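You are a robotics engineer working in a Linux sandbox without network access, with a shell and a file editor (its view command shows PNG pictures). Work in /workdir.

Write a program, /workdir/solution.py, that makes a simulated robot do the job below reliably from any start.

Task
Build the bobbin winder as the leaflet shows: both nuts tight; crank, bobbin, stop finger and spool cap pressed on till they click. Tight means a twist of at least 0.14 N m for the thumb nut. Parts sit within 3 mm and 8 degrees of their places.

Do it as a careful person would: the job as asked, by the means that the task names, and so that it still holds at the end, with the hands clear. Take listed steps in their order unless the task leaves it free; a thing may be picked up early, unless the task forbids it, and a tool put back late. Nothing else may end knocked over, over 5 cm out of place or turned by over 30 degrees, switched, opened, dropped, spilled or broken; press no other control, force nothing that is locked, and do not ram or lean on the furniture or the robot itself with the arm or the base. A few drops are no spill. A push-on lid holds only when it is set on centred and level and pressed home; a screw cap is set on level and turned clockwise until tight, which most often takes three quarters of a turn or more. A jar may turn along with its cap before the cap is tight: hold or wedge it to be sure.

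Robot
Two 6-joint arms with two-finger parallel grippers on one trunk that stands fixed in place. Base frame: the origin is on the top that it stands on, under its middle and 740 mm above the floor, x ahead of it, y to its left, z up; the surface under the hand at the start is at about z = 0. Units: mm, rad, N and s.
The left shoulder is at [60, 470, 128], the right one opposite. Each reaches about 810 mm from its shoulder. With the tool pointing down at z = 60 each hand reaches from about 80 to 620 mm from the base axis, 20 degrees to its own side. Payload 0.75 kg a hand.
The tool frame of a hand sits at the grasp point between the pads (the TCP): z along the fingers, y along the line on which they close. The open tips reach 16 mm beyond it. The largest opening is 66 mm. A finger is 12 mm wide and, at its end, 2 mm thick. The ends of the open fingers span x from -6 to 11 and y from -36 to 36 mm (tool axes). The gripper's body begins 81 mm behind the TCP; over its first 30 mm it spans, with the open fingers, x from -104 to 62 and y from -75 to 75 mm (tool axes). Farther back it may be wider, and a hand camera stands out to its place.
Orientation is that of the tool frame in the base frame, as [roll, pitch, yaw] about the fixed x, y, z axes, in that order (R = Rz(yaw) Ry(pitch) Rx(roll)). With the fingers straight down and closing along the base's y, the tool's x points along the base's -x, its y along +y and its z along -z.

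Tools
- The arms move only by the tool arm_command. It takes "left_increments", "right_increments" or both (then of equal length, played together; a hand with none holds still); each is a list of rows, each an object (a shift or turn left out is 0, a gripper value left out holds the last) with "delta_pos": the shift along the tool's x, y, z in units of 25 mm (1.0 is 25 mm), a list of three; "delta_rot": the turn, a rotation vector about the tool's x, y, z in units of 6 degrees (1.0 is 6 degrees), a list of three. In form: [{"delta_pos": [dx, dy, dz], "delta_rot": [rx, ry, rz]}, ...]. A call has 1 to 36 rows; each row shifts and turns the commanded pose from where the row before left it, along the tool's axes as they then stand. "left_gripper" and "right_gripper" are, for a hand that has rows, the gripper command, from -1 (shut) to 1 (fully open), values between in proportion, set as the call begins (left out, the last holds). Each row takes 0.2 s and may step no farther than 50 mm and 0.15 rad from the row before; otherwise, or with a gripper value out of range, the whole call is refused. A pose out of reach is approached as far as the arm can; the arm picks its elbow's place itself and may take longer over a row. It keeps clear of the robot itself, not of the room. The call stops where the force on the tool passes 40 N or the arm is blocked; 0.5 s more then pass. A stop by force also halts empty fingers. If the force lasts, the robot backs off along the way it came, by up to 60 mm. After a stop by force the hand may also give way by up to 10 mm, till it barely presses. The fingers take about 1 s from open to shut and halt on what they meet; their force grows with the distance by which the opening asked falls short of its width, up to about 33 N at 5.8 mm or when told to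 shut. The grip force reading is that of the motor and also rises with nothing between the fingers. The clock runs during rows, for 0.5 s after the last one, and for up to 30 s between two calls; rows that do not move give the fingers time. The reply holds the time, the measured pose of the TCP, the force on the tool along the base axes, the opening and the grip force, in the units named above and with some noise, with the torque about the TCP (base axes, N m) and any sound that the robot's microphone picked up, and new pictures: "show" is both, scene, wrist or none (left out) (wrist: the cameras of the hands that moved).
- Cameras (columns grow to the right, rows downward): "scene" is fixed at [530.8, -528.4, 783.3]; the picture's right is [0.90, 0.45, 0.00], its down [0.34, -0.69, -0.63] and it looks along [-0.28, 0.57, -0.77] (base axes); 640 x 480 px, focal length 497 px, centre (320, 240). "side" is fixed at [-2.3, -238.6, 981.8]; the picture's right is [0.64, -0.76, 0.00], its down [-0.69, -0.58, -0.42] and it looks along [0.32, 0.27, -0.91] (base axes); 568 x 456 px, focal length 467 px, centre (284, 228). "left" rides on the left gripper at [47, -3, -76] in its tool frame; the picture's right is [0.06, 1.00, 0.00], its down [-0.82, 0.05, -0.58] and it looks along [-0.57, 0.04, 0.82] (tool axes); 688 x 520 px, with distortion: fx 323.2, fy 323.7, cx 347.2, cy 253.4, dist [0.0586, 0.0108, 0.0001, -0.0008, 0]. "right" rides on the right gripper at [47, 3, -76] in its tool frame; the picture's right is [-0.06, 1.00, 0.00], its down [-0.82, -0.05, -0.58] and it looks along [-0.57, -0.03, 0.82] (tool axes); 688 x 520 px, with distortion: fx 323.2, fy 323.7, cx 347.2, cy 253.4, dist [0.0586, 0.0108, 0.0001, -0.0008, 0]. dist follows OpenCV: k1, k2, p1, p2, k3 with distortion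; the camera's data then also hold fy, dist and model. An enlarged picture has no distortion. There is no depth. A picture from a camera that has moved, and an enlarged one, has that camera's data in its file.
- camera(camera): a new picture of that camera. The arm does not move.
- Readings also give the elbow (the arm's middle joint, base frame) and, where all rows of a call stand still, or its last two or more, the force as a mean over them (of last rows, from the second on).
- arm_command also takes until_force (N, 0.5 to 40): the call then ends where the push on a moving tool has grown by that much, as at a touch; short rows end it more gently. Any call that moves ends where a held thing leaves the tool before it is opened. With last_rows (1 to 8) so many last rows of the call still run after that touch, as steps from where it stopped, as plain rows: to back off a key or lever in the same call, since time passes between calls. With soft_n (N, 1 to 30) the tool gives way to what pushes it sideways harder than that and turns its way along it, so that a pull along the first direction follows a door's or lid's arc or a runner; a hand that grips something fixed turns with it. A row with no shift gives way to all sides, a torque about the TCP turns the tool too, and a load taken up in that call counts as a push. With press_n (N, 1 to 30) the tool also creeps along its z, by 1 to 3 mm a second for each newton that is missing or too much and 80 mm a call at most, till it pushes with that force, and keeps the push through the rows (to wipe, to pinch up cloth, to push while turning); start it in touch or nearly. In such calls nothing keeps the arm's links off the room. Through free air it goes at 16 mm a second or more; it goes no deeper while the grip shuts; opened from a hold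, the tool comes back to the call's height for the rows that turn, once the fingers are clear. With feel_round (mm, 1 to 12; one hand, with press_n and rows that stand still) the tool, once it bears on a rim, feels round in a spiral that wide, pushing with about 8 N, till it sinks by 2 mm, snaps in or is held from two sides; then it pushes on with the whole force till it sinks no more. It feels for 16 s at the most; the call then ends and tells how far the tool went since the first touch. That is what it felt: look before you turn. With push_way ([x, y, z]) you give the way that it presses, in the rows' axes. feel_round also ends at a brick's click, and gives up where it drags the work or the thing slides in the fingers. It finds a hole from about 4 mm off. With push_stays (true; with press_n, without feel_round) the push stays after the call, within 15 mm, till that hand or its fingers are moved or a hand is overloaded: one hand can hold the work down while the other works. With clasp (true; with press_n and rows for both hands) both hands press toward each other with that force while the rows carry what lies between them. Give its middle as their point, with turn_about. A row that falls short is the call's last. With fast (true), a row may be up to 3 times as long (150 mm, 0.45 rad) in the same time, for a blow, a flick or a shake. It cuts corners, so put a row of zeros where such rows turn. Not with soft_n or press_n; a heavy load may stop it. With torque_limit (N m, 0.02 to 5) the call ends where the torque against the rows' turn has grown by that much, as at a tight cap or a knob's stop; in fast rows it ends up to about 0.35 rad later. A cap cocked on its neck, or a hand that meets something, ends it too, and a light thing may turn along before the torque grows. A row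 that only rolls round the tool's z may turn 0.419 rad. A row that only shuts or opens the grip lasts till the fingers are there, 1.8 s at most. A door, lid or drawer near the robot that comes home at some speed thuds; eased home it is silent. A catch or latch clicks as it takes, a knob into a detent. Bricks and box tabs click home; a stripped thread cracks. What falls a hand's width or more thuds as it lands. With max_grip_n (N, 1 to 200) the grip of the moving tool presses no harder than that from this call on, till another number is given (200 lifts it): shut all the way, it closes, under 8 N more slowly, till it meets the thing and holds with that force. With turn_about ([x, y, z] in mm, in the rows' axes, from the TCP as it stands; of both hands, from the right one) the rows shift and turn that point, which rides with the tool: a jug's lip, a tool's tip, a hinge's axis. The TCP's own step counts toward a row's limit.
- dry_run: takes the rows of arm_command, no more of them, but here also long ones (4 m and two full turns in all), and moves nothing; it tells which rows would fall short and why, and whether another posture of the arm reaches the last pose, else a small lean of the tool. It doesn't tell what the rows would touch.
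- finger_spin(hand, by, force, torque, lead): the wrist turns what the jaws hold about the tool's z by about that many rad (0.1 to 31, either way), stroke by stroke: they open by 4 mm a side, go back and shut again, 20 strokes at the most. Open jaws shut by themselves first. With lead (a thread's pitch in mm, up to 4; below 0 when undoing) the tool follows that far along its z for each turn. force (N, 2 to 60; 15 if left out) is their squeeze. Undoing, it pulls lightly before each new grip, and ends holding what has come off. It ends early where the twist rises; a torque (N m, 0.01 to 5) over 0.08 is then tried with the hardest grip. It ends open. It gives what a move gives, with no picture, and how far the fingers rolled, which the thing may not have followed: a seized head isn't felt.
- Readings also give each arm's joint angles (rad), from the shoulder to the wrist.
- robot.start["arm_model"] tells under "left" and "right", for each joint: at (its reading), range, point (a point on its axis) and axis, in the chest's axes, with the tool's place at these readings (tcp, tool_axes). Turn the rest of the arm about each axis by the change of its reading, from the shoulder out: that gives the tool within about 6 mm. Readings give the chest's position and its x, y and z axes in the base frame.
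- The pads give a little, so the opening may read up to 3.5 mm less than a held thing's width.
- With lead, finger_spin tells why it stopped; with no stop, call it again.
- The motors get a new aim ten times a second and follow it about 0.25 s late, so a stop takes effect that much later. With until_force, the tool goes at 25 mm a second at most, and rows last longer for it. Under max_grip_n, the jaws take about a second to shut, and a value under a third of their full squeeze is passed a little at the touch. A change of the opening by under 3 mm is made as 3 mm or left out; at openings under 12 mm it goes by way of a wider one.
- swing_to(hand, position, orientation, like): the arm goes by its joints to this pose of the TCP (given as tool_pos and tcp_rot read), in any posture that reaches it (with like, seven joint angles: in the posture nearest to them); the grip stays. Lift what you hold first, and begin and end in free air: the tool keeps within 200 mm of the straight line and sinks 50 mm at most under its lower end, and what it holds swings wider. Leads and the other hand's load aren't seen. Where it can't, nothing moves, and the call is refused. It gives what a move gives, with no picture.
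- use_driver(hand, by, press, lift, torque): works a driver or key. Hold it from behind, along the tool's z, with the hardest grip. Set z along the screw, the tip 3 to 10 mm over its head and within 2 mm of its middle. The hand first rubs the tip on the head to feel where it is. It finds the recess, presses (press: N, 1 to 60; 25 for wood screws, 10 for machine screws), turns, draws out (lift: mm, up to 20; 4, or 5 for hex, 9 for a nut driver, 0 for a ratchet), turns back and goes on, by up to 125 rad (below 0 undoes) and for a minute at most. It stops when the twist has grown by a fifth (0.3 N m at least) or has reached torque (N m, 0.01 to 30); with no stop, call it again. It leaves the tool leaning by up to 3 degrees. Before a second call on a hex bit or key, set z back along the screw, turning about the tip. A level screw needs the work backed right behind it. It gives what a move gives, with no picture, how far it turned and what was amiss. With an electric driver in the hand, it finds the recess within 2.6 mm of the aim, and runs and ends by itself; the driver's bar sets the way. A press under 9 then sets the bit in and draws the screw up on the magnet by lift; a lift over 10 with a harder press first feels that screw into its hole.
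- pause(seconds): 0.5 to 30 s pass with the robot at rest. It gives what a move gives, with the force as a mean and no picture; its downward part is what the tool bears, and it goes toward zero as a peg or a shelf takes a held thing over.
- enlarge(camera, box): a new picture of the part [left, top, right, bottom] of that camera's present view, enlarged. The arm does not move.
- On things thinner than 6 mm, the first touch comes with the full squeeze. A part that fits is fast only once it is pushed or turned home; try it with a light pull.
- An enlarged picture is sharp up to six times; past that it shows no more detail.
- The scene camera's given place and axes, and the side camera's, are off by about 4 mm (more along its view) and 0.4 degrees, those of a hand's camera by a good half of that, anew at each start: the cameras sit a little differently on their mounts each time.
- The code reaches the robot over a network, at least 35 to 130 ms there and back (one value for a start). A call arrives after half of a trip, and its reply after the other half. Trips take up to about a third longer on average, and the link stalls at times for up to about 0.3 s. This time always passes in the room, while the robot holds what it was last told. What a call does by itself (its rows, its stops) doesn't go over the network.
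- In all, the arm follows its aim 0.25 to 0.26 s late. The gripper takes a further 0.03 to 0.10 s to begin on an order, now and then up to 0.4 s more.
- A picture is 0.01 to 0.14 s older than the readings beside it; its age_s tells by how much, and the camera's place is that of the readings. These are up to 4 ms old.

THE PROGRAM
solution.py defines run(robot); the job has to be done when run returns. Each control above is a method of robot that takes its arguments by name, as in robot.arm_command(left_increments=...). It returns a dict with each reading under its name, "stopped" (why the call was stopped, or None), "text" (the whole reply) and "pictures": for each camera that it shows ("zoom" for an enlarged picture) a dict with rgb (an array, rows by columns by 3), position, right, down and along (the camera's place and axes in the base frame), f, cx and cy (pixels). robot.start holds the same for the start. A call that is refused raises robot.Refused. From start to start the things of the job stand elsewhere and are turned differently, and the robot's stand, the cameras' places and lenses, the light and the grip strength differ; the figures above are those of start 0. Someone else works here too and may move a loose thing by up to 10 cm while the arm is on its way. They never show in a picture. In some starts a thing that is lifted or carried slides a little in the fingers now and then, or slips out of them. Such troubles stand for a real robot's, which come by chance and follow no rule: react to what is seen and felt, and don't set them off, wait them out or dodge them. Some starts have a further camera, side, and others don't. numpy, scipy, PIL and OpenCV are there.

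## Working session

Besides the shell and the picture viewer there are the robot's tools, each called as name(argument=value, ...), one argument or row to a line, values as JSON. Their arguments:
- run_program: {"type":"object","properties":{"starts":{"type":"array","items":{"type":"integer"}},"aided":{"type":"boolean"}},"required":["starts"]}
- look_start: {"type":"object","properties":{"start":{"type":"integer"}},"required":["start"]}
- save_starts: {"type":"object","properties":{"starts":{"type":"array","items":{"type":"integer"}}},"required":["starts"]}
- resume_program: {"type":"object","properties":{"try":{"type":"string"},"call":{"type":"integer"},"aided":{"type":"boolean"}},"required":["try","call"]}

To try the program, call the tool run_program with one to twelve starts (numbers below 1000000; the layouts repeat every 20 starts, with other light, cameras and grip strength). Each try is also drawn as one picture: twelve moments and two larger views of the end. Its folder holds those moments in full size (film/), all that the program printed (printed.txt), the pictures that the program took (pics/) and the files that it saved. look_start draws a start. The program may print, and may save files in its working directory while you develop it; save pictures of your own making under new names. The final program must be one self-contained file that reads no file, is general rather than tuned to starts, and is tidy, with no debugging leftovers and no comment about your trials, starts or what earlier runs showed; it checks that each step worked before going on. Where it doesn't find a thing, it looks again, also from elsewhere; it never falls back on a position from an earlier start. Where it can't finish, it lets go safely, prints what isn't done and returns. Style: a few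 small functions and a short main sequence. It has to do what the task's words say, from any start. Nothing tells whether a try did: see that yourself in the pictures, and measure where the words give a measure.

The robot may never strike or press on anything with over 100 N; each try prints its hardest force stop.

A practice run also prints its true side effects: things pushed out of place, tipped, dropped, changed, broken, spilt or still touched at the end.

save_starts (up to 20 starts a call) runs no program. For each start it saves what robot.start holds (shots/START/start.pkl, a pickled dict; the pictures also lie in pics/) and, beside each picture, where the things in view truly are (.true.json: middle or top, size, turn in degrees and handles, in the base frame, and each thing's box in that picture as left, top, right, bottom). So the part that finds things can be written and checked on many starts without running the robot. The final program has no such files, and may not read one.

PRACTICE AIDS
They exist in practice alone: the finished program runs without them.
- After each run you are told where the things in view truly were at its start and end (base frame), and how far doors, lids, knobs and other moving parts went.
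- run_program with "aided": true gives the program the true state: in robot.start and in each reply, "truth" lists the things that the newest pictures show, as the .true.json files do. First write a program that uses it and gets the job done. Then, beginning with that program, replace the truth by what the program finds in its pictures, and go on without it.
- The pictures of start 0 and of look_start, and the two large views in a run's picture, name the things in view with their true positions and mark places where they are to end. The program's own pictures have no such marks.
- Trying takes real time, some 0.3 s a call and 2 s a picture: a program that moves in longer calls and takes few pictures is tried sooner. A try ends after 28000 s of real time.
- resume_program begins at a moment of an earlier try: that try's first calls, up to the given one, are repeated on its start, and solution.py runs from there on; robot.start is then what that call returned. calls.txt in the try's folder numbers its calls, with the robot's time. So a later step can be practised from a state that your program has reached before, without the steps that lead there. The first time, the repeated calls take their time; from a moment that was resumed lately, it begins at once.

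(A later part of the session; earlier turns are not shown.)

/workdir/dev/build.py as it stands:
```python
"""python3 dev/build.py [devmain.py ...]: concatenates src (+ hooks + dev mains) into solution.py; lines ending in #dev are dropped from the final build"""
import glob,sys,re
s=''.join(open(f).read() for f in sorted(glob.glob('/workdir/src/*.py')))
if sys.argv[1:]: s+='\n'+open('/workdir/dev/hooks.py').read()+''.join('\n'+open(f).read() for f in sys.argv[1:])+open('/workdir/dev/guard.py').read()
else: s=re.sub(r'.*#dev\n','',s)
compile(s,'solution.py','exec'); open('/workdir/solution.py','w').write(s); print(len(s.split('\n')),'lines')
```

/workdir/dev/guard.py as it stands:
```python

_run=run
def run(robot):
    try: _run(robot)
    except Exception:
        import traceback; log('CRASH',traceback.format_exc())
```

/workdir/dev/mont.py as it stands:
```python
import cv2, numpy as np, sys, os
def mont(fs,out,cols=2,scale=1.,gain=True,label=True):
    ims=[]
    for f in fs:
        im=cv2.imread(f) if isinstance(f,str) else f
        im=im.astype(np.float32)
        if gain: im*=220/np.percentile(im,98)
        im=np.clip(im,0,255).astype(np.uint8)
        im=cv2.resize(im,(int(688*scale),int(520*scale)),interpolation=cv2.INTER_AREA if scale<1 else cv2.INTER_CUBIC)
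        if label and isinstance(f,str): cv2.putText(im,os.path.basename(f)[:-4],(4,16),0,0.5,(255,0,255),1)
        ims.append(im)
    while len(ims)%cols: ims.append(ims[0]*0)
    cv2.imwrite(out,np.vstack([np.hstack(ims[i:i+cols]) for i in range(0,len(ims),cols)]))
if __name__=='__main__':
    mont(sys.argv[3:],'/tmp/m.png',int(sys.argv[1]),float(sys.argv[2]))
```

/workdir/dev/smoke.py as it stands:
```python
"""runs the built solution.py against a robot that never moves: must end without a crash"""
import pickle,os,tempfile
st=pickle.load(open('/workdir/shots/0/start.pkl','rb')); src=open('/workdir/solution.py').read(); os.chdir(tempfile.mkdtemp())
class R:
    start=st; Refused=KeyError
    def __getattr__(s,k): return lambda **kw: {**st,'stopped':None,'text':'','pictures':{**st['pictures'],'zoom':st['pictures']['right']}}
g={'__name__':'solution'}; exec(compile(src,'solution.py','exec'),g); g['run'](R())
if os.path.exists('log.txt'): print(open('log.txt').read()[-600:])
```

```bash
cd /workdir; cat src/70_plan.py
```

```text
# ------------------------------------------------------------------ choosing arm, grasp and goal

# The grasp is the hand's pose in the part's frame. The goal is the part's pose: in the base's
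# frame if it is the seat, else at a free place on the table.
Plan = namedtuple("Plan", "arm grasp goal seated")
# A hold pinches the part at a point where it is that wide. A cramped one opens the fingers less,
# goes less deep and may brush the neighbours.
Hold = namedtuple("Hold", "point width yaws cramped", defaults=[False])
SHIFTS = [(PLATE, [(x, 0, 0) for x in (-35, 35, -65, 65)]), (PIN, [(0, 0, z) for z in (-22, 18, -44)]),
          (GUIDE, [(0, 0, -18)])]
ALL_WAYS = np.arange(24) * np.pi / 12
RAISING = -0.75, 0.75  # the leans with which a part can be both taken lying and put upright


def opening(width, cramped=False):
    return width + (6 if cramped else 11)


def holds(part):
    """The ways in which the fingers can pinch a part as it now lies, the best first."""
    yaws = part.yaws or ALL_WAYS
    if askew(part.T) and (part.lying or not part.yaws):
        yaws = np.add(ALONG, np.arctan2(part.T[2, 1], part.T[2, 0]))
    usual = [Hold((0, 0, part.pinch), part.width, yaws)]
    if part.lying and not askew(part.T) and not part.yaws:
        radius, z = max(part.shape[0].profile, key=lambda point: point[0])
        usual = [Hold((0, 0, z + 1.5), 2 * radius, yaws)]
    if part.shape is STOP:
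        usual = [*usual, Hold((8.35, 0, part.pinch), 30.7, ACROSS)][part.lying:]
    if part.shape is CRANK and part.lying:
        usual = [Hold((33.1, 0, 19), 14.2, ACROSS)]
    shifts = [(0, 0, 0), *next((shifts for shape, shifts in SHIFTS if shape is part.shape), [])]
    return usual + [hold._replace(point=np.add(hold.point, shift), cramped=True) for hold in usual for shift in shifts]


def grasps(part, leans):
    """Grasps that lean so far from the part's axis, none deeper than what it lies on allows."""
    found, floor = [], 0 if part.rest else part.lowest(part.T)
    depth = 1.5 if part.hold.cramped else 3 if part.lying else 5
    for grasp in (hand_at(part.hold.point, yaw, lean) for lean in leans for yaw in part.hold.yaws):
        hand = part.T @ grasp
        space = (apply(hand, FINGER[:2])[:, 2].min() - floor - 0.3) / max(-hand[2, 2], 0.3)
        found.append(grasp @ pose((1.0 * (part.shape is NUT), 0, min(depth, space))))
    return found


def cheapest(options):
    """The pair of cost and option with the least cost; the option is None if none is possible."""
    cost, option = min(options, key=lambda pair: pair[0], default=(np.inf, None))
    return cost, option if cost < np.inf else None


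class Room:
    """Tells how easily an arm can have its hand at a pose on a part. After setbacks it judges
    with some caprice, so that other ways get their turn."""

    def __init__(self, bench, part):
        self.reliefs = [Relief(bench.things(part), margin) for margin in (0, 4, 10)]
        self.points = hand_cloud(opening(part.hold.width, part.hold.cramped))
        self.overlap = 8 if part.hold.cramped else 2
        self.caprice, self.dice = min(0.6 * part.setbacks, 2.4), np.random.default_rng(part.setbacks)

    def cost(self, arm, T, rise=45, bend=0.5):
        """The hand has to rise from T, and the elbow should then still be bent so far."""
        depths = [relief.depth(apply(T, self.points)) - self.overlap for relief in self.reliefs]
        q = arm.posture(T) if depths[0] < 0 else None
        above = None if q is None else arm.posture(lifted(T, rise))
        if above is None:
            return np.inf
        strain = np.maximum([0.8 - q[2], bend - above[2], -0.4 - q[1]], 0) @ (3, 15, 3)
        crowding = 3 * (depths[1] > 0) + 0.7 * (depths[2] > 0)
        return 0.1 * abs(q[5]) + abs(q[3]) + strain + crowding + self.caprice * self.dice.random()

    def takes(self, arm, T, grasps):
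        """The costs and grasps with which the arm can take a part at T, the easiest first."""
        options = sorted(((self.cost(arm, T @ grasp), grasp) for grasp in grasps), key=lambda pair: pair[0])
        return ((cost, grasp) for cost, grasp in options if cost < np.inf and arm.admits(T @ grasp))

    def take(self, arm, T, grasps):
        return next(self.takes(arm, T, grasps), (np.inf, None))

    def put(self, arm, grasp, goals, *needs):
        return cheapest((self.cost(arm, goal @ grasp, *needs), goal) for goal in goals)


def direct_plan(bench, part, room):
    """The best way to take a part straight to its seat, and its cost."""
    best = np.inf, None
    yaws = ALONG if part.shape is GUIDE and part.setbacks else [0] if part.yaws else ALL_WAYS
    seats = [bench.base @ part.seat @ upright(0, 0, 0, yaw) for yaw in yaws]
    for lean in RAISING if part.lying else [0] if part.shape is NUT else [0, -0.15, 0.15, -0.3, 0.3]:
        for arm in bench.arms if best[0] > 8 * abs(lean) + 0.5 else []:
            for cost, grasp in islice(room.takes(arm, part.T, grasps(part, [lean])), 2 if part.yaws else 1):
                more, goal = room.put(arm, grasp, seats, part.lead + 30, 0.95 if part.shape is NUT else 0.68)
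                if goal is not None:
                    plan = Plan(arm, grasp, inv(bench.base) @ goal, True)
                    best = cheapest([best, (cost + more + 8 * abs(lean), plan)])
    return best


def free_places(bench, part, arm):
    """Clear places on the table in easy reach of an arm; first those that suit the arm nearest
    to the part's seat as well."""
    seat = (bench.base @ part.seat)[:3, 3]
    nearest = min((other.shoulder for other in bench.arms), key=lambda point: norm(point - seat))
    relief = Relief(bench.things(part), min(norm(part.points[:, :2], axis=1).max(), 45) + 20)

    def handy(place, shoulder):
        return 260 < norm((place - shoulder)[:2]) < 550

    def detour(place):
        return norm(place - part.T[:3, 3]) + norm(place - seat) + 0.7 * norm(place - nearest)

    places = [np.array([x, y, 0.0]) for x in range(60, 440, 20) for y in range(-400, 401, 20)]
    places = [place for place in places if relief.depth(place[None]) <= 0 and handy(place, arm.shoulder)]
    return sorted(places, key=lambda place: (not handy(place, nearest), detour(place)))


def standing_plan(bench, part, arm, grasp, room, limit, attitude=np.eye(4), then=None):
    """A way, cheaper than the limit, to put the part on a free place in this attitude, and if
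    asked so that one of these grasps can take it then."""
    stand = part.grounded(attitude)
    stand = lifted(stand, max(-apply(stand @ grasp, FINGER[:2])[:, 2].min(), 0))
    for place in free_places(bench, part, arm)[:180:3]:
        goals = [pose(place, yaw * UP) @ stand for yaw in ALL_WAYS[::2]]
        goals = [goal for goal in goals if room.reliefs[2].depth(apply(goal, part.points)) < 1]
        if then:
            goals = [goal for goal in goals if room.take(arm, goal, then)[0] < 0.4 * limit]
        cost, goal = room.put(arm, grasp, goals)
        if cost < limit:
            return Plan(arm, grasp, goal, False)
    return None


def raising(part):
    """The leans with which a part that lies on its side can be taken for standing it up."""
    return np.multiply(RAISING, max((tilt_of(part.T) - 0.82) / RAISING[1], 1))


def next_stage(part, grasp):
    """The attitude in which a grasp leaves the part, and the grasps that it is then ready for.
    A part that cannot be brought quite upright is let go tilted, and rights itself."""
    lean = np.pi - tilt_of(grasp)
    if not part.lying or askew(part.T) and lean < raising(part)[1] + 0.01:
        start, turn = np.eye(4), max(lean - RAISING[1], 0)
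    elif askew(part.T):
        return part.T, grasps(part, raising(part))
    else:
        start, turn = part.T, np.pi - tilt_of(list(attitudes(part))[1].attitude)
    ways = [start @ pose(turn=side * turn * grasp[:3, 1]) for side in (1, -1)]
    return min(ways, key=lambda T: (T @ grasp)[2, 2]), None


def staged_plan(bench, part, room):
    """A way to stand the part on a better place, to lay it down ready for raising, or to turn it
    from its head onto its side."""
    if not part.lying:
        groups = [{-lean, lean} for lean in (0, 0.08, 0.15, 0.3, 0.45, 0.6, 0.75)]
    elif askew(part.T):
        groups = [raising(part)] * part.stands_alone + [(-1.57, 1.57), (-1.25, 1.25, -1.9, 1.9)]
    else:
        groups = [np.add(RAISING, np.pi)]
    for limit, leans, arm in product((2.5, 6), groups, bench.arms):
        cost, grasp = room.take(arm, part.T, grasps(part, leans))
        plan = cost < limit and standing_plan(bench, part, arm, grasp, room, limit, *next_stage(part, grasp))
        if plan:
            return plan
    return None


def choose_plan(bench, part):
    """Straight to the seat where that is easy, else by way of a free place."""
    depth = bench.ground(part).depth(apply(part.T, part.points))
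    if not part.rest and abs(depth) < 6:
        part.T = lifted(part.T, depth)
    for rank, hold in enumerate(holds(part)):
        part.hold = hold
        room = Room(bench, part)
        indirect = rank or part.lying and part.stands_alone
        cost, plan = (np.inf, None) if indirect else direct_plan(bench, part, room)
        if plan is None or cost > 4 and not (part.rest or part.lying or part.moves):
            plan = staged_plan(bench, part, room) or plan
        if plan:
            return plan
    raise Trouble(f"the {part.name} is out of reach")
```

```bash
cd /workdir; grep -h "TROUBLE" runs/0[4-6]*/log.txt | sed 's/TROUBLE [0-9]* //; s/(array.*//; s/None//' | sed 's/[0-9.]\+/N/g' | sort | uniq -c | sort -rn | head -30; sed -n 60,200p src/50_arm.py
```

```text
    119 dropped 
     29 out of reach 
     23 the fingers missed the thread guide 
     20 the fingers did not get to the spool pin 
     19 the rubber tyre is not where it was 
     13 the thread guide is not where it was 
     11 the fingers missed the spool pin 
     10 TROUBLE the spool cap is not where it was
      9 the fingers missed the idler hub 
      8 the spool pin is not where it was 
      8 the bridge plate is out of reach 
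      7 TROUBLE the fingers did not get to the spool cap
      6 the thumb nut is not where it was 
      6 the thread guide is out of reach 
      6 the fingers missed the bridge plate 
      6 stopped in row N (right hand): the held thing left the tool; the commanded pose is now the measured one 
      6 stopped in row N (left hand): the held thing left the tool; the commanded pose is now the measured one 
      5 the idler hub is not where it was 
      5 the fingers did not get to the crank 
      5 the drive wheel is not where it was 
      5 the crank is not where it was 
      5 the bridge plate is not where it was 
      4 the stop finger is out of reach 
      4 the fingers did not get to the thread spool 
      4 the bobbin is not where it was 
      3 the spindle is not where it was 
      3 the fingers missed the stop finger 
      3 the fingers missed the rubber tyre 
      3 stopped in row N (right hand): the force on the tool passed its limit at N N (the readings are from after the stop); the commanded pose is now the measured one 
      3 stopped in row N (left hand): the force on the tool passed its limit at N N (the readings are from after the stop); the commanded pose is now the measured one 

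    def chain(self, q):
        """The hand's pose at these angles, and its step for each joint's turn."""
        T, points, axes = self.root, [], []
        for point, axis, angle in zip(self.points, self.axes, q - self.zero):
            points.append(apply(T, point))
            axes.append(T[:3, :3] @ axis)
            turn = cv2.Rodrigues(axis * angle)[0]
            T = T @ pose(point - turn @ point, turn)
        T = T @ self.tool
        return T, np.c_[np.cross(axes, T[:3, 3] - points), axes].T

    def solve(self, T, q):
        """The angles near q that bring the hand to T, or as near as they can."""
        lever = np.array([1, 1, 1, 200, 200, 200])
        for _ in range(25):
            now, slope = self.chain(q)
            miss, slope = gap(T, now) * lever, slope * lever[:, None]
            if np.abs(miss).max() < 0.01:
                break
            step = np.linalg.solve(slope.T @ slope + 4 * np.eye(6), slope.T @ miss)
            q = q + step * min(1, 0.4 / np.abs(step).max())
        return q

    def posture(self, T):
        """The elbow-up angles for a pose, or None where it is out of easy reach."""
        was, out = self.tool[:2, 3] - self.shoulder[:2], apply(T, (0, 0, -200))[:2] - self.shoulder[:2]
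        swing = wrap(np.arctan2(out[1], out[0]) - np.arctan2(was[1], was[0])) * self.axes[0, 2]
        q = np.array([wrap(self.zero[0] + swing), 0.2, 1.3, 0, 1.6, 0])
        q[5] = wrap(yaw_of(T) - yaw_of(self.chain(q)[0])) * self.axes[5, 2]
        q = self.solve(T, q)
        q[5] = wrap(q[5])
        free = np.minimum(q - self.limits[:, 0], self.limits[:, 1] - q).min() > 0.1
        easy = q[1] > -0.6 and q[2] > 0.3 and q[4] > 0.3 and abs(q[3]) < 1.5
        return q if free and easy and norm(gap(T, self.chain(q)[0])) < 0.1 else None

    @property
    def q(self):
        return self.read + self.offsets

    @property
    def hand(self):
        return self.chain(self.q)[0]

    @property
    def tips(self):
        return apply(self.hand, TIP)

    @property
    def parked(self):
        return self.hand[1, 3] * self.sign > 350 and self.hand[2, 3] > 150

    def note(self, reply):
        """Takes in the readings of a reply."""
        self.reply, self.width = reply, reply[f"{self.side}_width"]
        self.force = np.array(reply[f"{self.side}_ft_force"])
        self.twist = reply[f"{self.side}_ft_torque"][2]
        self.clicked |= any(sound in reply.get("text", "") for sound in ("snap", "click"))
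        turn = Rotation.from_euler("xyz", reply[f"{self.side}_tcp_rot"]).as_matrix()
        self.read = self.solve(self.root @ pose(reply[f"{self.side}_tool_pos"], turn),
                               np.array(reply[f"{self.side}_joint angles"])[JOINTS])
        if "out of reach" in reply.get("text", ""):
            self.aim, self.adrift = self.read - self.lag(self.q, 0), True
            log('   SHORT', self.robot.n, [l for l in reply['text'].split('\n') if 'out of reach' in l])  #dev
        if reply.get("stopped"):
            self.aim = self.read

    def sync(self):
        """Tells the robot afresh, in free air, where the hand is to be."""
        aim = self.read - self.lag(self.q, 0)
        T = inv(self.root) @ self.chain(aim)[0]
        self.note(self.robot.swing_to(
            hand=self.side, position=T[:3, 3].tolist(), like=np.insert(aim, 2, 0).tolist(),
            orientation=Rotation.from_matrix(T[:3, :3]).as_euler("xyz").tolist()))
        self.aim, self.adrift = aim, False

    def lag(self, q, way):
        """How far friction and weight keep each joint from its aim as it moves up or down."""
        reach = norm(apply(self.chain(q)[0], (0, 0, -100))[:2] - self.shoulder[:2])
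        rising, falling = self.trim + 1e-3 * np.array([[-3, 2, -2, -3.5, -3, -3.5],
                                                       [3, 0.08 * reach, 12, 3.5, 4, 3.5]])
        return (rising + falling) / 2 + way * (rising - falling) / 2

    def follow(self, path, free=True, **options):
        """Drives the joints along a path, each led by its lag. Long free moves teach the lag."""
        aims, last, way, run = [], self.q, np.zeros(6), np.zeros(6)
        for q in path:
            step = np.where(np.abs(q - last) > 1e-3, q - last, 0)
            run = np.where(step * way < 0, 0, run) + np.abs(step)
            way, last = np.where(step, np.sign(step), way), last + step
            for to in [q] if aims else [self.q, q]:
                aims.append(np.where(way, to - self.offsets - self.lag(to, way), self.aim))
        self.send(aims, **options)
        if free and self.adrift:
            self.sync()
        elif free:
            miss = np.clip(self.q - path[-1], -0.01, 0.01) * (run > 0.015)
            self.trim += miss * (0.25 + 0.15 * np.array([way, -way]))

    def rest(self, **options):
        """Eases the shoulder and the elbow, so that the hand stays where it is."""
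        eased = self.read - self.lag(self.q, 0)
        self.send([np.r_[self.aim[0], eased[1:3], self.aim[3:]]], **options)

    def hover(self, T, point, height, tolerance):
        """Comes to rest at a height from which the shoulder alone brings a point of the hand to
        its place at T. The joints stick and slip, so each is run up anew till it stops right."""
        q = self.solve(T, self.q)
        arc = np.eye(6)[1] / self.chain(q)[1][2, 1]
        self.follow([q + arc * (height + above) for above in (8, 8, 5, 2, 0)])
        self.rest()
        runs, tried = np.array([0.011, 0, 0, 0, 0.024, 0.014]), np.zeros(6, bool)
        for _ in range(12):
            hand, slope = self.chain(self.q)
            slope[:3] += np.cross(slope[3:].T, hand[:3, :3] @ point).T
            slope = slope[[0, 1, 2, 5]] * [[1], [1], [1], [50]] * [1, 1, 0, 0, 1, 1]
            miss = np.r_[apply(T, point) - apply(hand, point), 50 * gap(T, hand)[5]]
            step = np.linalg.solve(slope.T @ slope + np.diag([400, 400, 1, 1, 900, 100]), slope.T @ miss)
            step *= min(1, 0.03 / max(np.abs(step).max(), 1e-9))
            off = (norm(slope * step, axis=0) > tolerance) & (runs > 0)
            VERBOSE and log('      hover z %.1f' % (hand[2, 3] - T[2, 3]), (norm(slope, axis=0) * step)[[0, 4, 5]])  #dev
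            if not off.any():
                return
            aim = np.where(tried, self.aim + 0.6 * step, self.read + step - self.lag(self.q, 1))
            aim, tried = np.where(off, aim, self.aim), tried | off
            self.send([aim - share * runs * off for share in (1, 1, 0.5, 0.2, 0)])

    def sink(self, z, slack=0.8, firmest=5):
        """Lowers the hand by the shoulder alone to a height, and tells whether it got there.
        Where something holds it up, its aim goes at most firmest mm beyond it."""
        arc = np.eye(6)[1] / self.chain(self.q)[1][2, 1]
        beyond = 0
        while self.hand[2, 3] > z + slack and beyond < firmest:
            was = self.hand[2, 3]
            step = min(was - z + beyond, firmest + 3 - 1.5 * min(beyond, 2))
            start = np.where(arc, self.read - self.lag(self.q, 1), self.aim)
            self.send([start - arc * step * share for share in (0.2, 0.5, 0.8, 1, 1)])
            beyond = max(step - (was - self.hand[2, 3]), beyond + 0.5 * (was - self.hand[2, 3] < 0.5))
            VERBOSE and log('      sink left %.1f beyond %.1f' % (self.hand[2, 3] - z, beyond), self.force)  #dev
        return self.hand[2, 3] <= z + slack
```

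```bash
cd /workdir; for f in runs/0[3-6]*/printed.txt; do grep -H "left the tool" $f | cut -c6-50; done | grep -v "^064"; sed -n 80,108p runs/064_start200/log.txt | cut -c1-150; ls runs/064_start200 | head -30
```

```text
031_start40/printed.txt:crank: stopped in row
031_start44/printed.txt:idler hub: stopped in
038_start61/printed.txt:crank: stopped in row
038_start61/printed.txt:crank: stopped in row
039_start82/printed.txt:spindle: stopped in r
039_start82/printed.txt:felt pad: stopped in 
039_start83/printed.txt:felt pad: stopped in 
039_start87/printed.txt:drive wheel: stopped 
040_start74/printed.txt:thumb nut: stopped in
040_start77/printed.txt:rubber tyre: stopped 
041_start81/printed.txt:bridge plate: stopped
041_start83/printed.txt:felt pad: stopped in 
047_start91/printed.txt:idler hub: stopped in
047_start96/printed.txt:idler hub: stopped in
051_start106/printed.txt:crank: stopped in ro
057_start120/printed.txt:bridge plate: stoppe
058_start128/printed.txt:thumb nut: stopped i
CHECKPOINT 3 340 clock 539.4 05:22:16 cpu 83
PLAN bridge plate right 340 seated yaw 81 90 lean -0
  seen 347 [ 0.31  0.2   0.7  -0.22  0.04  0.33] score 0.82 share 0.89
  grasp [-1.24 -1.13  0.19 -0.03  0.29 -0.37] width 27.1
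DROPPED bridge plate 359 [206.09  -5.52  68.36] in base frame [-14.47  14.65  68.36]
TROUBLE 359 dropped (array([206.09,  -5.52,  68.36]), 39.1)
  base 364 [ 1.25  2.1  -0.58  0.33  0.02  0.01] share 0.69
  inspect 365 [ 0.32  0.49  8.24 -0.17  0.35  0.05] score 0.13 share 0.38
  found bridge plate 0.49 [229.29  16.37  19.74] tilt 13
PLAN bridge plate right 389 [100. -60.   0.] yaw 105 60 lean -0
  seen 394 [-12.89  -4.06  -1.23  -0.99   3.89   1.06] score 0.23 share 0.38
TROUBLE 394 the bridge plate is not where it was (array([222.83,  52.84,  54.15]), 34.0)
  found bobbin 0.70 [326.89  69.56  -0.2 ] tilt 0
  found bridge rest 0.51 [340.52 -48.84  -1.72] tilt 0
  found bridge plate 0.53 [248.66 -37.17  26.36] tilt 27
PLAN bridge plate left 567 [100. -60.   0.] yaw 269 240 lean 34
  seen 574 [-0.54 -5.33  0.94  0.43  0.8   0.46] score 0.34 share 0.54
TROUBLE 574 the bridge plate is not where it was (array([244.2 , -41.69,  57.66]), 33.6)
  found bridge rest 0.52 [340.42 -47.82  -1.91] tilt 0
  found bobbin 0.66 [326.19  69.7   -0.13] tilt 0
  found bridge plate 0.44 [248.87 -38.04  26.51] tilt 27
PLAN bridge plate left 740 [100. -60.   0.] yaw 269 240 lean 34
  seen 747 [-1.38 -1.83 -0.18  0.01  1.98  0.53] score 0.44 share 0.54
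  grasp [-2.81 -2.8   4.47 -1.46  0.51  0.21] width 7.6
TROUBLE 753 the fingers missed the bridge plate (array([243.77, -44.33,  33.27]), 7.6)
  found bridge rest 0.52 [340.1  -47.63  -1.84] tilt 0
  found bobbin 0.66 [326.2   69.83  -0.07] tilt 0
FAILED bridge plate the bridge plate was not found
   SHORT 951 ['left hand out of reach, approached as far as the arm can: row 6 (row 6: joint 5 at its end (1 is at the shoulder); short by 6.0 mm and 
0088_seen.jpg
0112_seen.jpg
0126_held.jpg
0127_base.jpg
0152_base.jpg
0153_insp.jpg
0160_seen.jpg
0171_held.jpg
0172_base.jpg
0190_base.jpg
0191_insp.jpg
0196_seen.jpg
0208_held.jpg
0209_base.jpg
0209_mate.jpg
0227_base.jpg
0228_insp.jpg
0233_seen.jpg
0257_seen.jpg
0270_held.jpg
0284_seen.jpg
0296_held.jpg
0311_seen.jpg
0322_held.jpg
0323_base.jpg
0339_base.jpg
0340_insp.jpg
0347_seen.jpg
0364_base.jpg
0365_insp.jpg
```

```bash
cd /workdir; export OMP_NUM_THREADS=1; python3 dev/mont.py 3 0.55 runs/064_start200/0394_seen.jpg runs/064_start200/0574_seen.jpg runs/064_start200/0747_seen.jpg runs/064_start206/1197_seen.jpg runs/064_start206/1351_seen.jpg runs/064_start206/1475_seen.jpg; grep -n "DROPPED\|FAILED" runs/064_start20[56]/log.txt | cut -c1-150
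```

```text
runs/064_start205/log.txt:31:DROPPED idler hub 144 [188.81  51.48  52.52] in base frame [-77.86 118.61  52.52]
runs/064_start205/log.txt:97:FAILED rubber tyre the rubber tyre was not found
runs/064_start205/log.txt:102:DROPPED spindle 1039 [348.82 132.47  37.57] in base frame [ 82.49 197.81  37.57]
runs/064_start205/log.txt:125:FAILED spindle the spindle was not found
runs/064_start205/log.txt:130:DROPPED bridge plate 1469 [294.06 -44.8   75.91] in base frame [26.97 21.51 75.91]
runs/064_start205/log.txt:160:DROPPED thumb nut 1585 [ 261.16 -142.59   68.84] in base frame [ -6.3  -74.81  68.84]
runs/064_start205/log.txt:239:DROPPED stop finger 1900 [ 237.5  -195.19   82.52] in base frame [ -22.34 -124.19   82.52]
runs/064_start205/log.txt:318:DROPPED spool cap 2192 [ 240.09 -167.78  104.97] in base frame [-20.57 -95.93 104.97]
runs/064_start206/log.txt:25:DROPPED drive wheel 112 [ 189.73 -188.14   60.6 ] in base frame [  18.57 -170.28   60.6 ]
runs/064_start206/log.txt:42:DROPPED idler hub 170 [192.42  64.98  62.76] in base frame [23.88 81.76 62.76]
runs/064_start206/log.txt:59:DROPPED rubber tyre 230 [180.09  61.37  69.63] in base frame [10.25 80.19 69.63]
runs/064_start206/log.txt:143:FAILED rubber tyre the rubber tyre could not be fitted
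runs/064_start206/log.txt:148:DROPPED spindle 1008 [188.18  -4.74  74.97] in base frame [18.22 14.07 74.97]
runs/064_start206/log.txt:167:DROPPED bridge plate 1076 [168.33  -9.23  77.95] in base frame [-1.41  9.66 77.95]
runs/064_start206/log.txt:219:FAILED bridge plate the bridge plate was not found
runs/064_start206/log.txt:224:DROPPED bobbin 1792 [238.64 123.5   47.72] in base frame [ 68.94 140.21  47.72]
runs/064_start206/log.txt:250:DROPPED crank 1870 [ 347.77 -361.19   27.98] in base frame [ 176.42 -343.11   27.98]
runs/064_start206/log.txt:292:DROPPED stop finger 2011 [237.27 -84.52  55.06] in base frame [ 67.21 -65.67  55.06]
runs/064_start206/log.txt:491:FAILED stop finger the stop finger could not be fitted
runs/064_start206/log.txt:496:DROPPED thread guide 2702 [213.88  44.66  63.93] in base frame [43.89 62.16 63.93]
runs/064_start206/log.txt:553:FAILED felt pad the felt pad was not found
```

View /tmp/m.png

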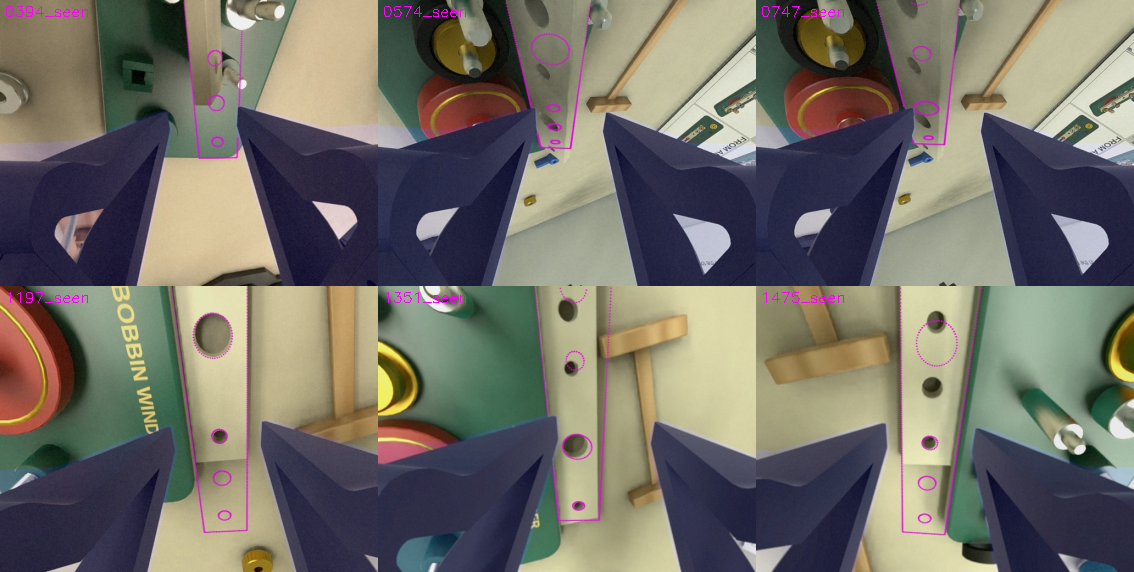

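```bash
cd /workdir; export OMP_NUM_THREADS=1; sed -n 165,220p runs/064_start206/log.txt | grep -v "^  base" | cut -c1-140; cat dev/t_lost.py | head -50; cat dev/lost.txt | head -30
```

```text
  seen 1065 [-0.11 -0.3   0.11 -0.03 -0.08 -0.03] score 0.93 share 0.90
  grasp [-1.68 -0.71 -1.91 -0.52  0.39  0.61] width 27.1
DROPPED bridge plate 1076 [168.33  -9.23  77.95] in base frame [-1.41  9.66 77.95]
TROUBLE 1076 dropped (array([168.33,  -9.23,  77.95]), 39.2)
  inspect 1082 [-0.32 -0.37  8.15  0.25 -0.14  0.67] score 0.15 share 0.29
  found bridge plate 0.59 [236.46 -35.33   6.71] tilt 4
PLAN bridge plate right 1089 [ 180. -220.    0.] yaw 270 150 lean -0
  seen 1094 [-0.33 -2.25 -4.69 -2.95 -3.74 -0.01] score 0.72 share 0.86
TROUBLE 1099 the fingers did not get to the bridge plate (array([237.12, -32.75,  17.6 ]), 34.1)
TROUBLE 1102 the bridge plate is out of reach None
  found bridge plate 0.68 [237.81 -36.24  -0.01] tilt 2
TROUBLE 1107 the bridge plate is out of reach None
  found bridge plate 0.59 [237.92 -36.27   0.1 ] tilt 2
TROUBLE 1111 the bridge plate is out of reach None
  found bridge plate 0.50 [237.77 -36.48  -0.79] tilt 2
TROUBLE 1115 the bridge plate is out of reach None
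  found bridge rest 0.64 [291.43 -55.41  -1.08] tilt 0
  found bridge plate 0.61 [237.57 -93.03   8.2 ] tilt 2
PLAN bridge plate right 1192 [ 180. -220.    0.] yaw 271 150 lean -0
  seen 1197 [-1.15  3.36 -5.75 -0.71  0.04 -0.29] score 0.41 share 0.48
TROUBLE 1203 the fingers did not get to the bridge plate (array([236.94, -87.16,  17.5 ]), 34.1)
PLAN bridge plate right 1206 [ 180. -220.    0.] yaw 90 330 lean -0
  seen 1211 [ 0.65  0.    1.17 -0.51  0.15  0.03] score 0.50 share 0.55
  grasp [-0.7   0.2  -0.78  0.31  0.12 -0.34] width 0.0
TROUBLE 1221 the fingers missed the bridge plate (array([ 236.6 , -154.34,    4.8 ]), 0.0)
  found bridge plate 0.54 [237.36 -65.18   3.08] tilt 1
TROUBLE 1251 the bridge plate is out of reach None
TROUBLE 1251 the bridge plate is out of reach None
  found bridge rest 0.58 [291.3 -55.4  -1.5] tilt 0
  found thumb nut 0.74 [ 260.93 -211.18    2.96] tilt 0
  found bridge plate 0.52 [239.46 -39.66  23.95] tilt 20
PLAN bridge plate left 1344 seated yaw 270 270 lean -0
  seen 1351 [-3.63  9.44 -3.01  3.03  3.8   1.36] score 0.38 share 0.47
TROUBLE 1351 the bridge plate is not where it was (array([239.15, -37.94,  55.34]), 38.7)
  found bridge plate 0.46 [235.03  -9.84   5.55] tilt 9
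PLAN bridge plate right 1368 [ 160. -220.    0.] yaw 271 150 lean -0
  seen 1373 [-0.09  0.18  3.74  0.33 -0.   -0.08] score 0.52 share 0.64
  grasp [-0.16  1.67  3.7   0.66 -0.34  0.32] width 0.0
TROUBLE 1382 the fingers missed the bridge plate (array([235.25,  -7.79,  15.48]), 0.0)
PLAN bridge plate right 1385 seated yaw 270 270 lean -0
  seen 1390 [ 3.03  1.76  3.6  -0.71 -4.08  0.24] score 0.57 share 0.62
  grasp [-0.72  0.32  0.55  0.49 -0.04 -0.04] width 0.0
TROUBLE 1397 the fingers missed the bridge plate (array([237.18,  -7.47,  18.2 ]), 0.0)
  found bridge rest 0.57 [295.61 -54.64  -1.19] tilt 1
  found bridge plate 0.44 [236.35  18.9    0.36] tilt 4
PLAN bridge plate left 1468 [180. 180.   0.] yaw 91 330 lean -0
  seen 1475 [-1.73 -4.93  2.19 -3.69  1.49 -0.22] score 0.42 share 0.46
TROUBLE 1475 the bridge plate is not where it was (array([236.71,  16.5 ,  38.52]), 33.9)
  found bridge plate 0.48 [237.84 -30.03  20.32] tilt 20
PLAN bridge plate right 1495 [ 180. -220.    0.] yaw 91 330 lean -0
  seen 1502 [-5.82 -8.87 -4.13  0.32  1.11  1.84] score 0.28 share 0.41
TROUBLE 1502 the bridge plate is not where it was (array([236.65, -26.84,  54.7 ]), 34.1)
  found bridge rest 0.66 [294.25 -54.47  -1.04] tilt 0
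FAILED bridge plate the bridge plate was not found
CHECKPOINT 4 1777 clock 3202.5 06:13:20 cpu 1207
"""t_lost.py [-v] [case numbers]: searches again, on the recorded views, for parts that fell"""
exec(open('dev/lib.py').read())
import itertools
# run, part, true middle
CASES=[('041_start81',4,(360,24,4)),('041_start80',4,(261,-12,24)),('041_start82',4,(306,-165,12)),('041_start83',4,(344,-48,4)),('041_start84',4,(245,16,4)),('041_start87',4,(365,28,4)),
 ('041_start80',11,(265,51,26)),('041_start85',11,(276,49,57)),('041_start86',11,(209,59,19)),('041_start84',7,(286,174,10)),('041_start84',12,(233,234,24)),
 ('041_start81',9,(277,-80,22)),('041_start81',10,(340,269,32)),('041_start87',1,(436,222,13)),('041_start87',11,(298,120,7)),('041_start84',10,(250,260,11))]
VERBOSE='-v' in sys.argv
LOG=[]
def log(*a): LOG.append(' '.join(map(str,a)))
def groups(d,name):
    on=False; g=None
    for tag,n,v,T,k in recs(f'runs/{d}/rec.pkl'):
        if on and tag=='seen': break
        on|=tag=='seen' and n==name
        if on and tag=='survey':
            if g: yield g
            g=[v]
        elif on and g and tag=='patch': g.append(v)
    if g: yield g
def crop(v,p):
    px=np.clip(v.pixels(p),0,v.size); low,high=px.min(0),px.max(0); size=v.size*np.clip(((high-low+24)/v.size).max(),1/3,.9); c=np.clip((low+high-size)/2,0,v.size-size).astype(int); size=size.astype(int)
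    z=View.__new__(View); z.__dict__.update(v.__dict__); s=v.size/size; z.grains={}
    z.rgb=cv2.resize(v.rgb[c[1]:c[1]+size[1],c[0]:c[0]+size[0]],tuple(v.size),interpolation=cv2.INTER_CUBIC); z.blind=cv2.resize(v.blind[c[1]:c[1]+size[1],c[0]:c[0]+size[0]].astype(np.uint8),tuple(v.size))>0
    z.f=v.f*s; z.centre=(v.centre-c+.5)*s-.5; return z
class A:
    side='x'
    def __init__(s,g): s.g=g
    def look(s): return s.g[0]
    def zoom(s,v,p):
        q=p.reshape(4,-1,3).mean(0); c=crop(v,p)
        ok=[z for z in s.g[1:] if z.sees(q,0).mean()>.97*v.sees(q,0).mean() and z.f[0]>.7*c.f[0]]
        return max(ok,key=lambda z:z.f[0]) if ok else c
def setup(i):
    d,k,at=CASES[i]; b=load_cp(f'runs/{d}/cp_{k-1 if k!=7 else 4}.pkl'); p=b.parts[k]
    for q in b.parts:
        if q.T is None and not q.fitted: q.T=pose((900,0,0)); q.rest=None
    if k>4 and d[-2:] in('81','84'):
        b.parts[4].T={'81':upright(360,24,0,np.radians(-86)),'84':upright(245,16,0,np.radians(-95))}[d[-2:]]
        if d[-2:]=='81': b.rests[0].T=upright(425,85,0,np.radians(-110))
    if k==12: b.parts[11].fitted=True
    if i==0: b.rests[0].T=None
    p.touched=True; p.rest=None; p.lose(np.array(at,float)); return b,p,d,np.array(at,float)
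if __name__=='__main__':
  for i in [int(a) for a in sys.argv[1:] if a!='-v'] or range(len(CASES)):
    b,p,d,at=setup(i); t=time.time(); LOG.clear(); n=0
    if 'forget' in globals(): forget(b,p)
    for g in itertools.islice(groups(d,p.name),4):
        n+=1; search(b,A(g),.43)
        if p.T is not None: break
040_start74 5 4 303
```

```bash
cd /workdir; export OMP_NUM_THREADS=1; cp -r src /tmp/src_ctx14a; python3 dev/build.py dev/m_none.py && python3 -W ignore dev/smoke.py | tail -5; df -h /workdir | tail -1
```

```text
2118 lines
Not fitted: drive wheel, idler hub, rubber tyre, spindle, bridge plate, thumb nut, thumb nut, bobbin, crank, stop finger, thread guide, spool pin, felt pad, thread spool, spool cap
START 07:08:25
FAILED 24 the base was not found
END 0.0

/dev/vda        252G   29G   53G  36% /
```

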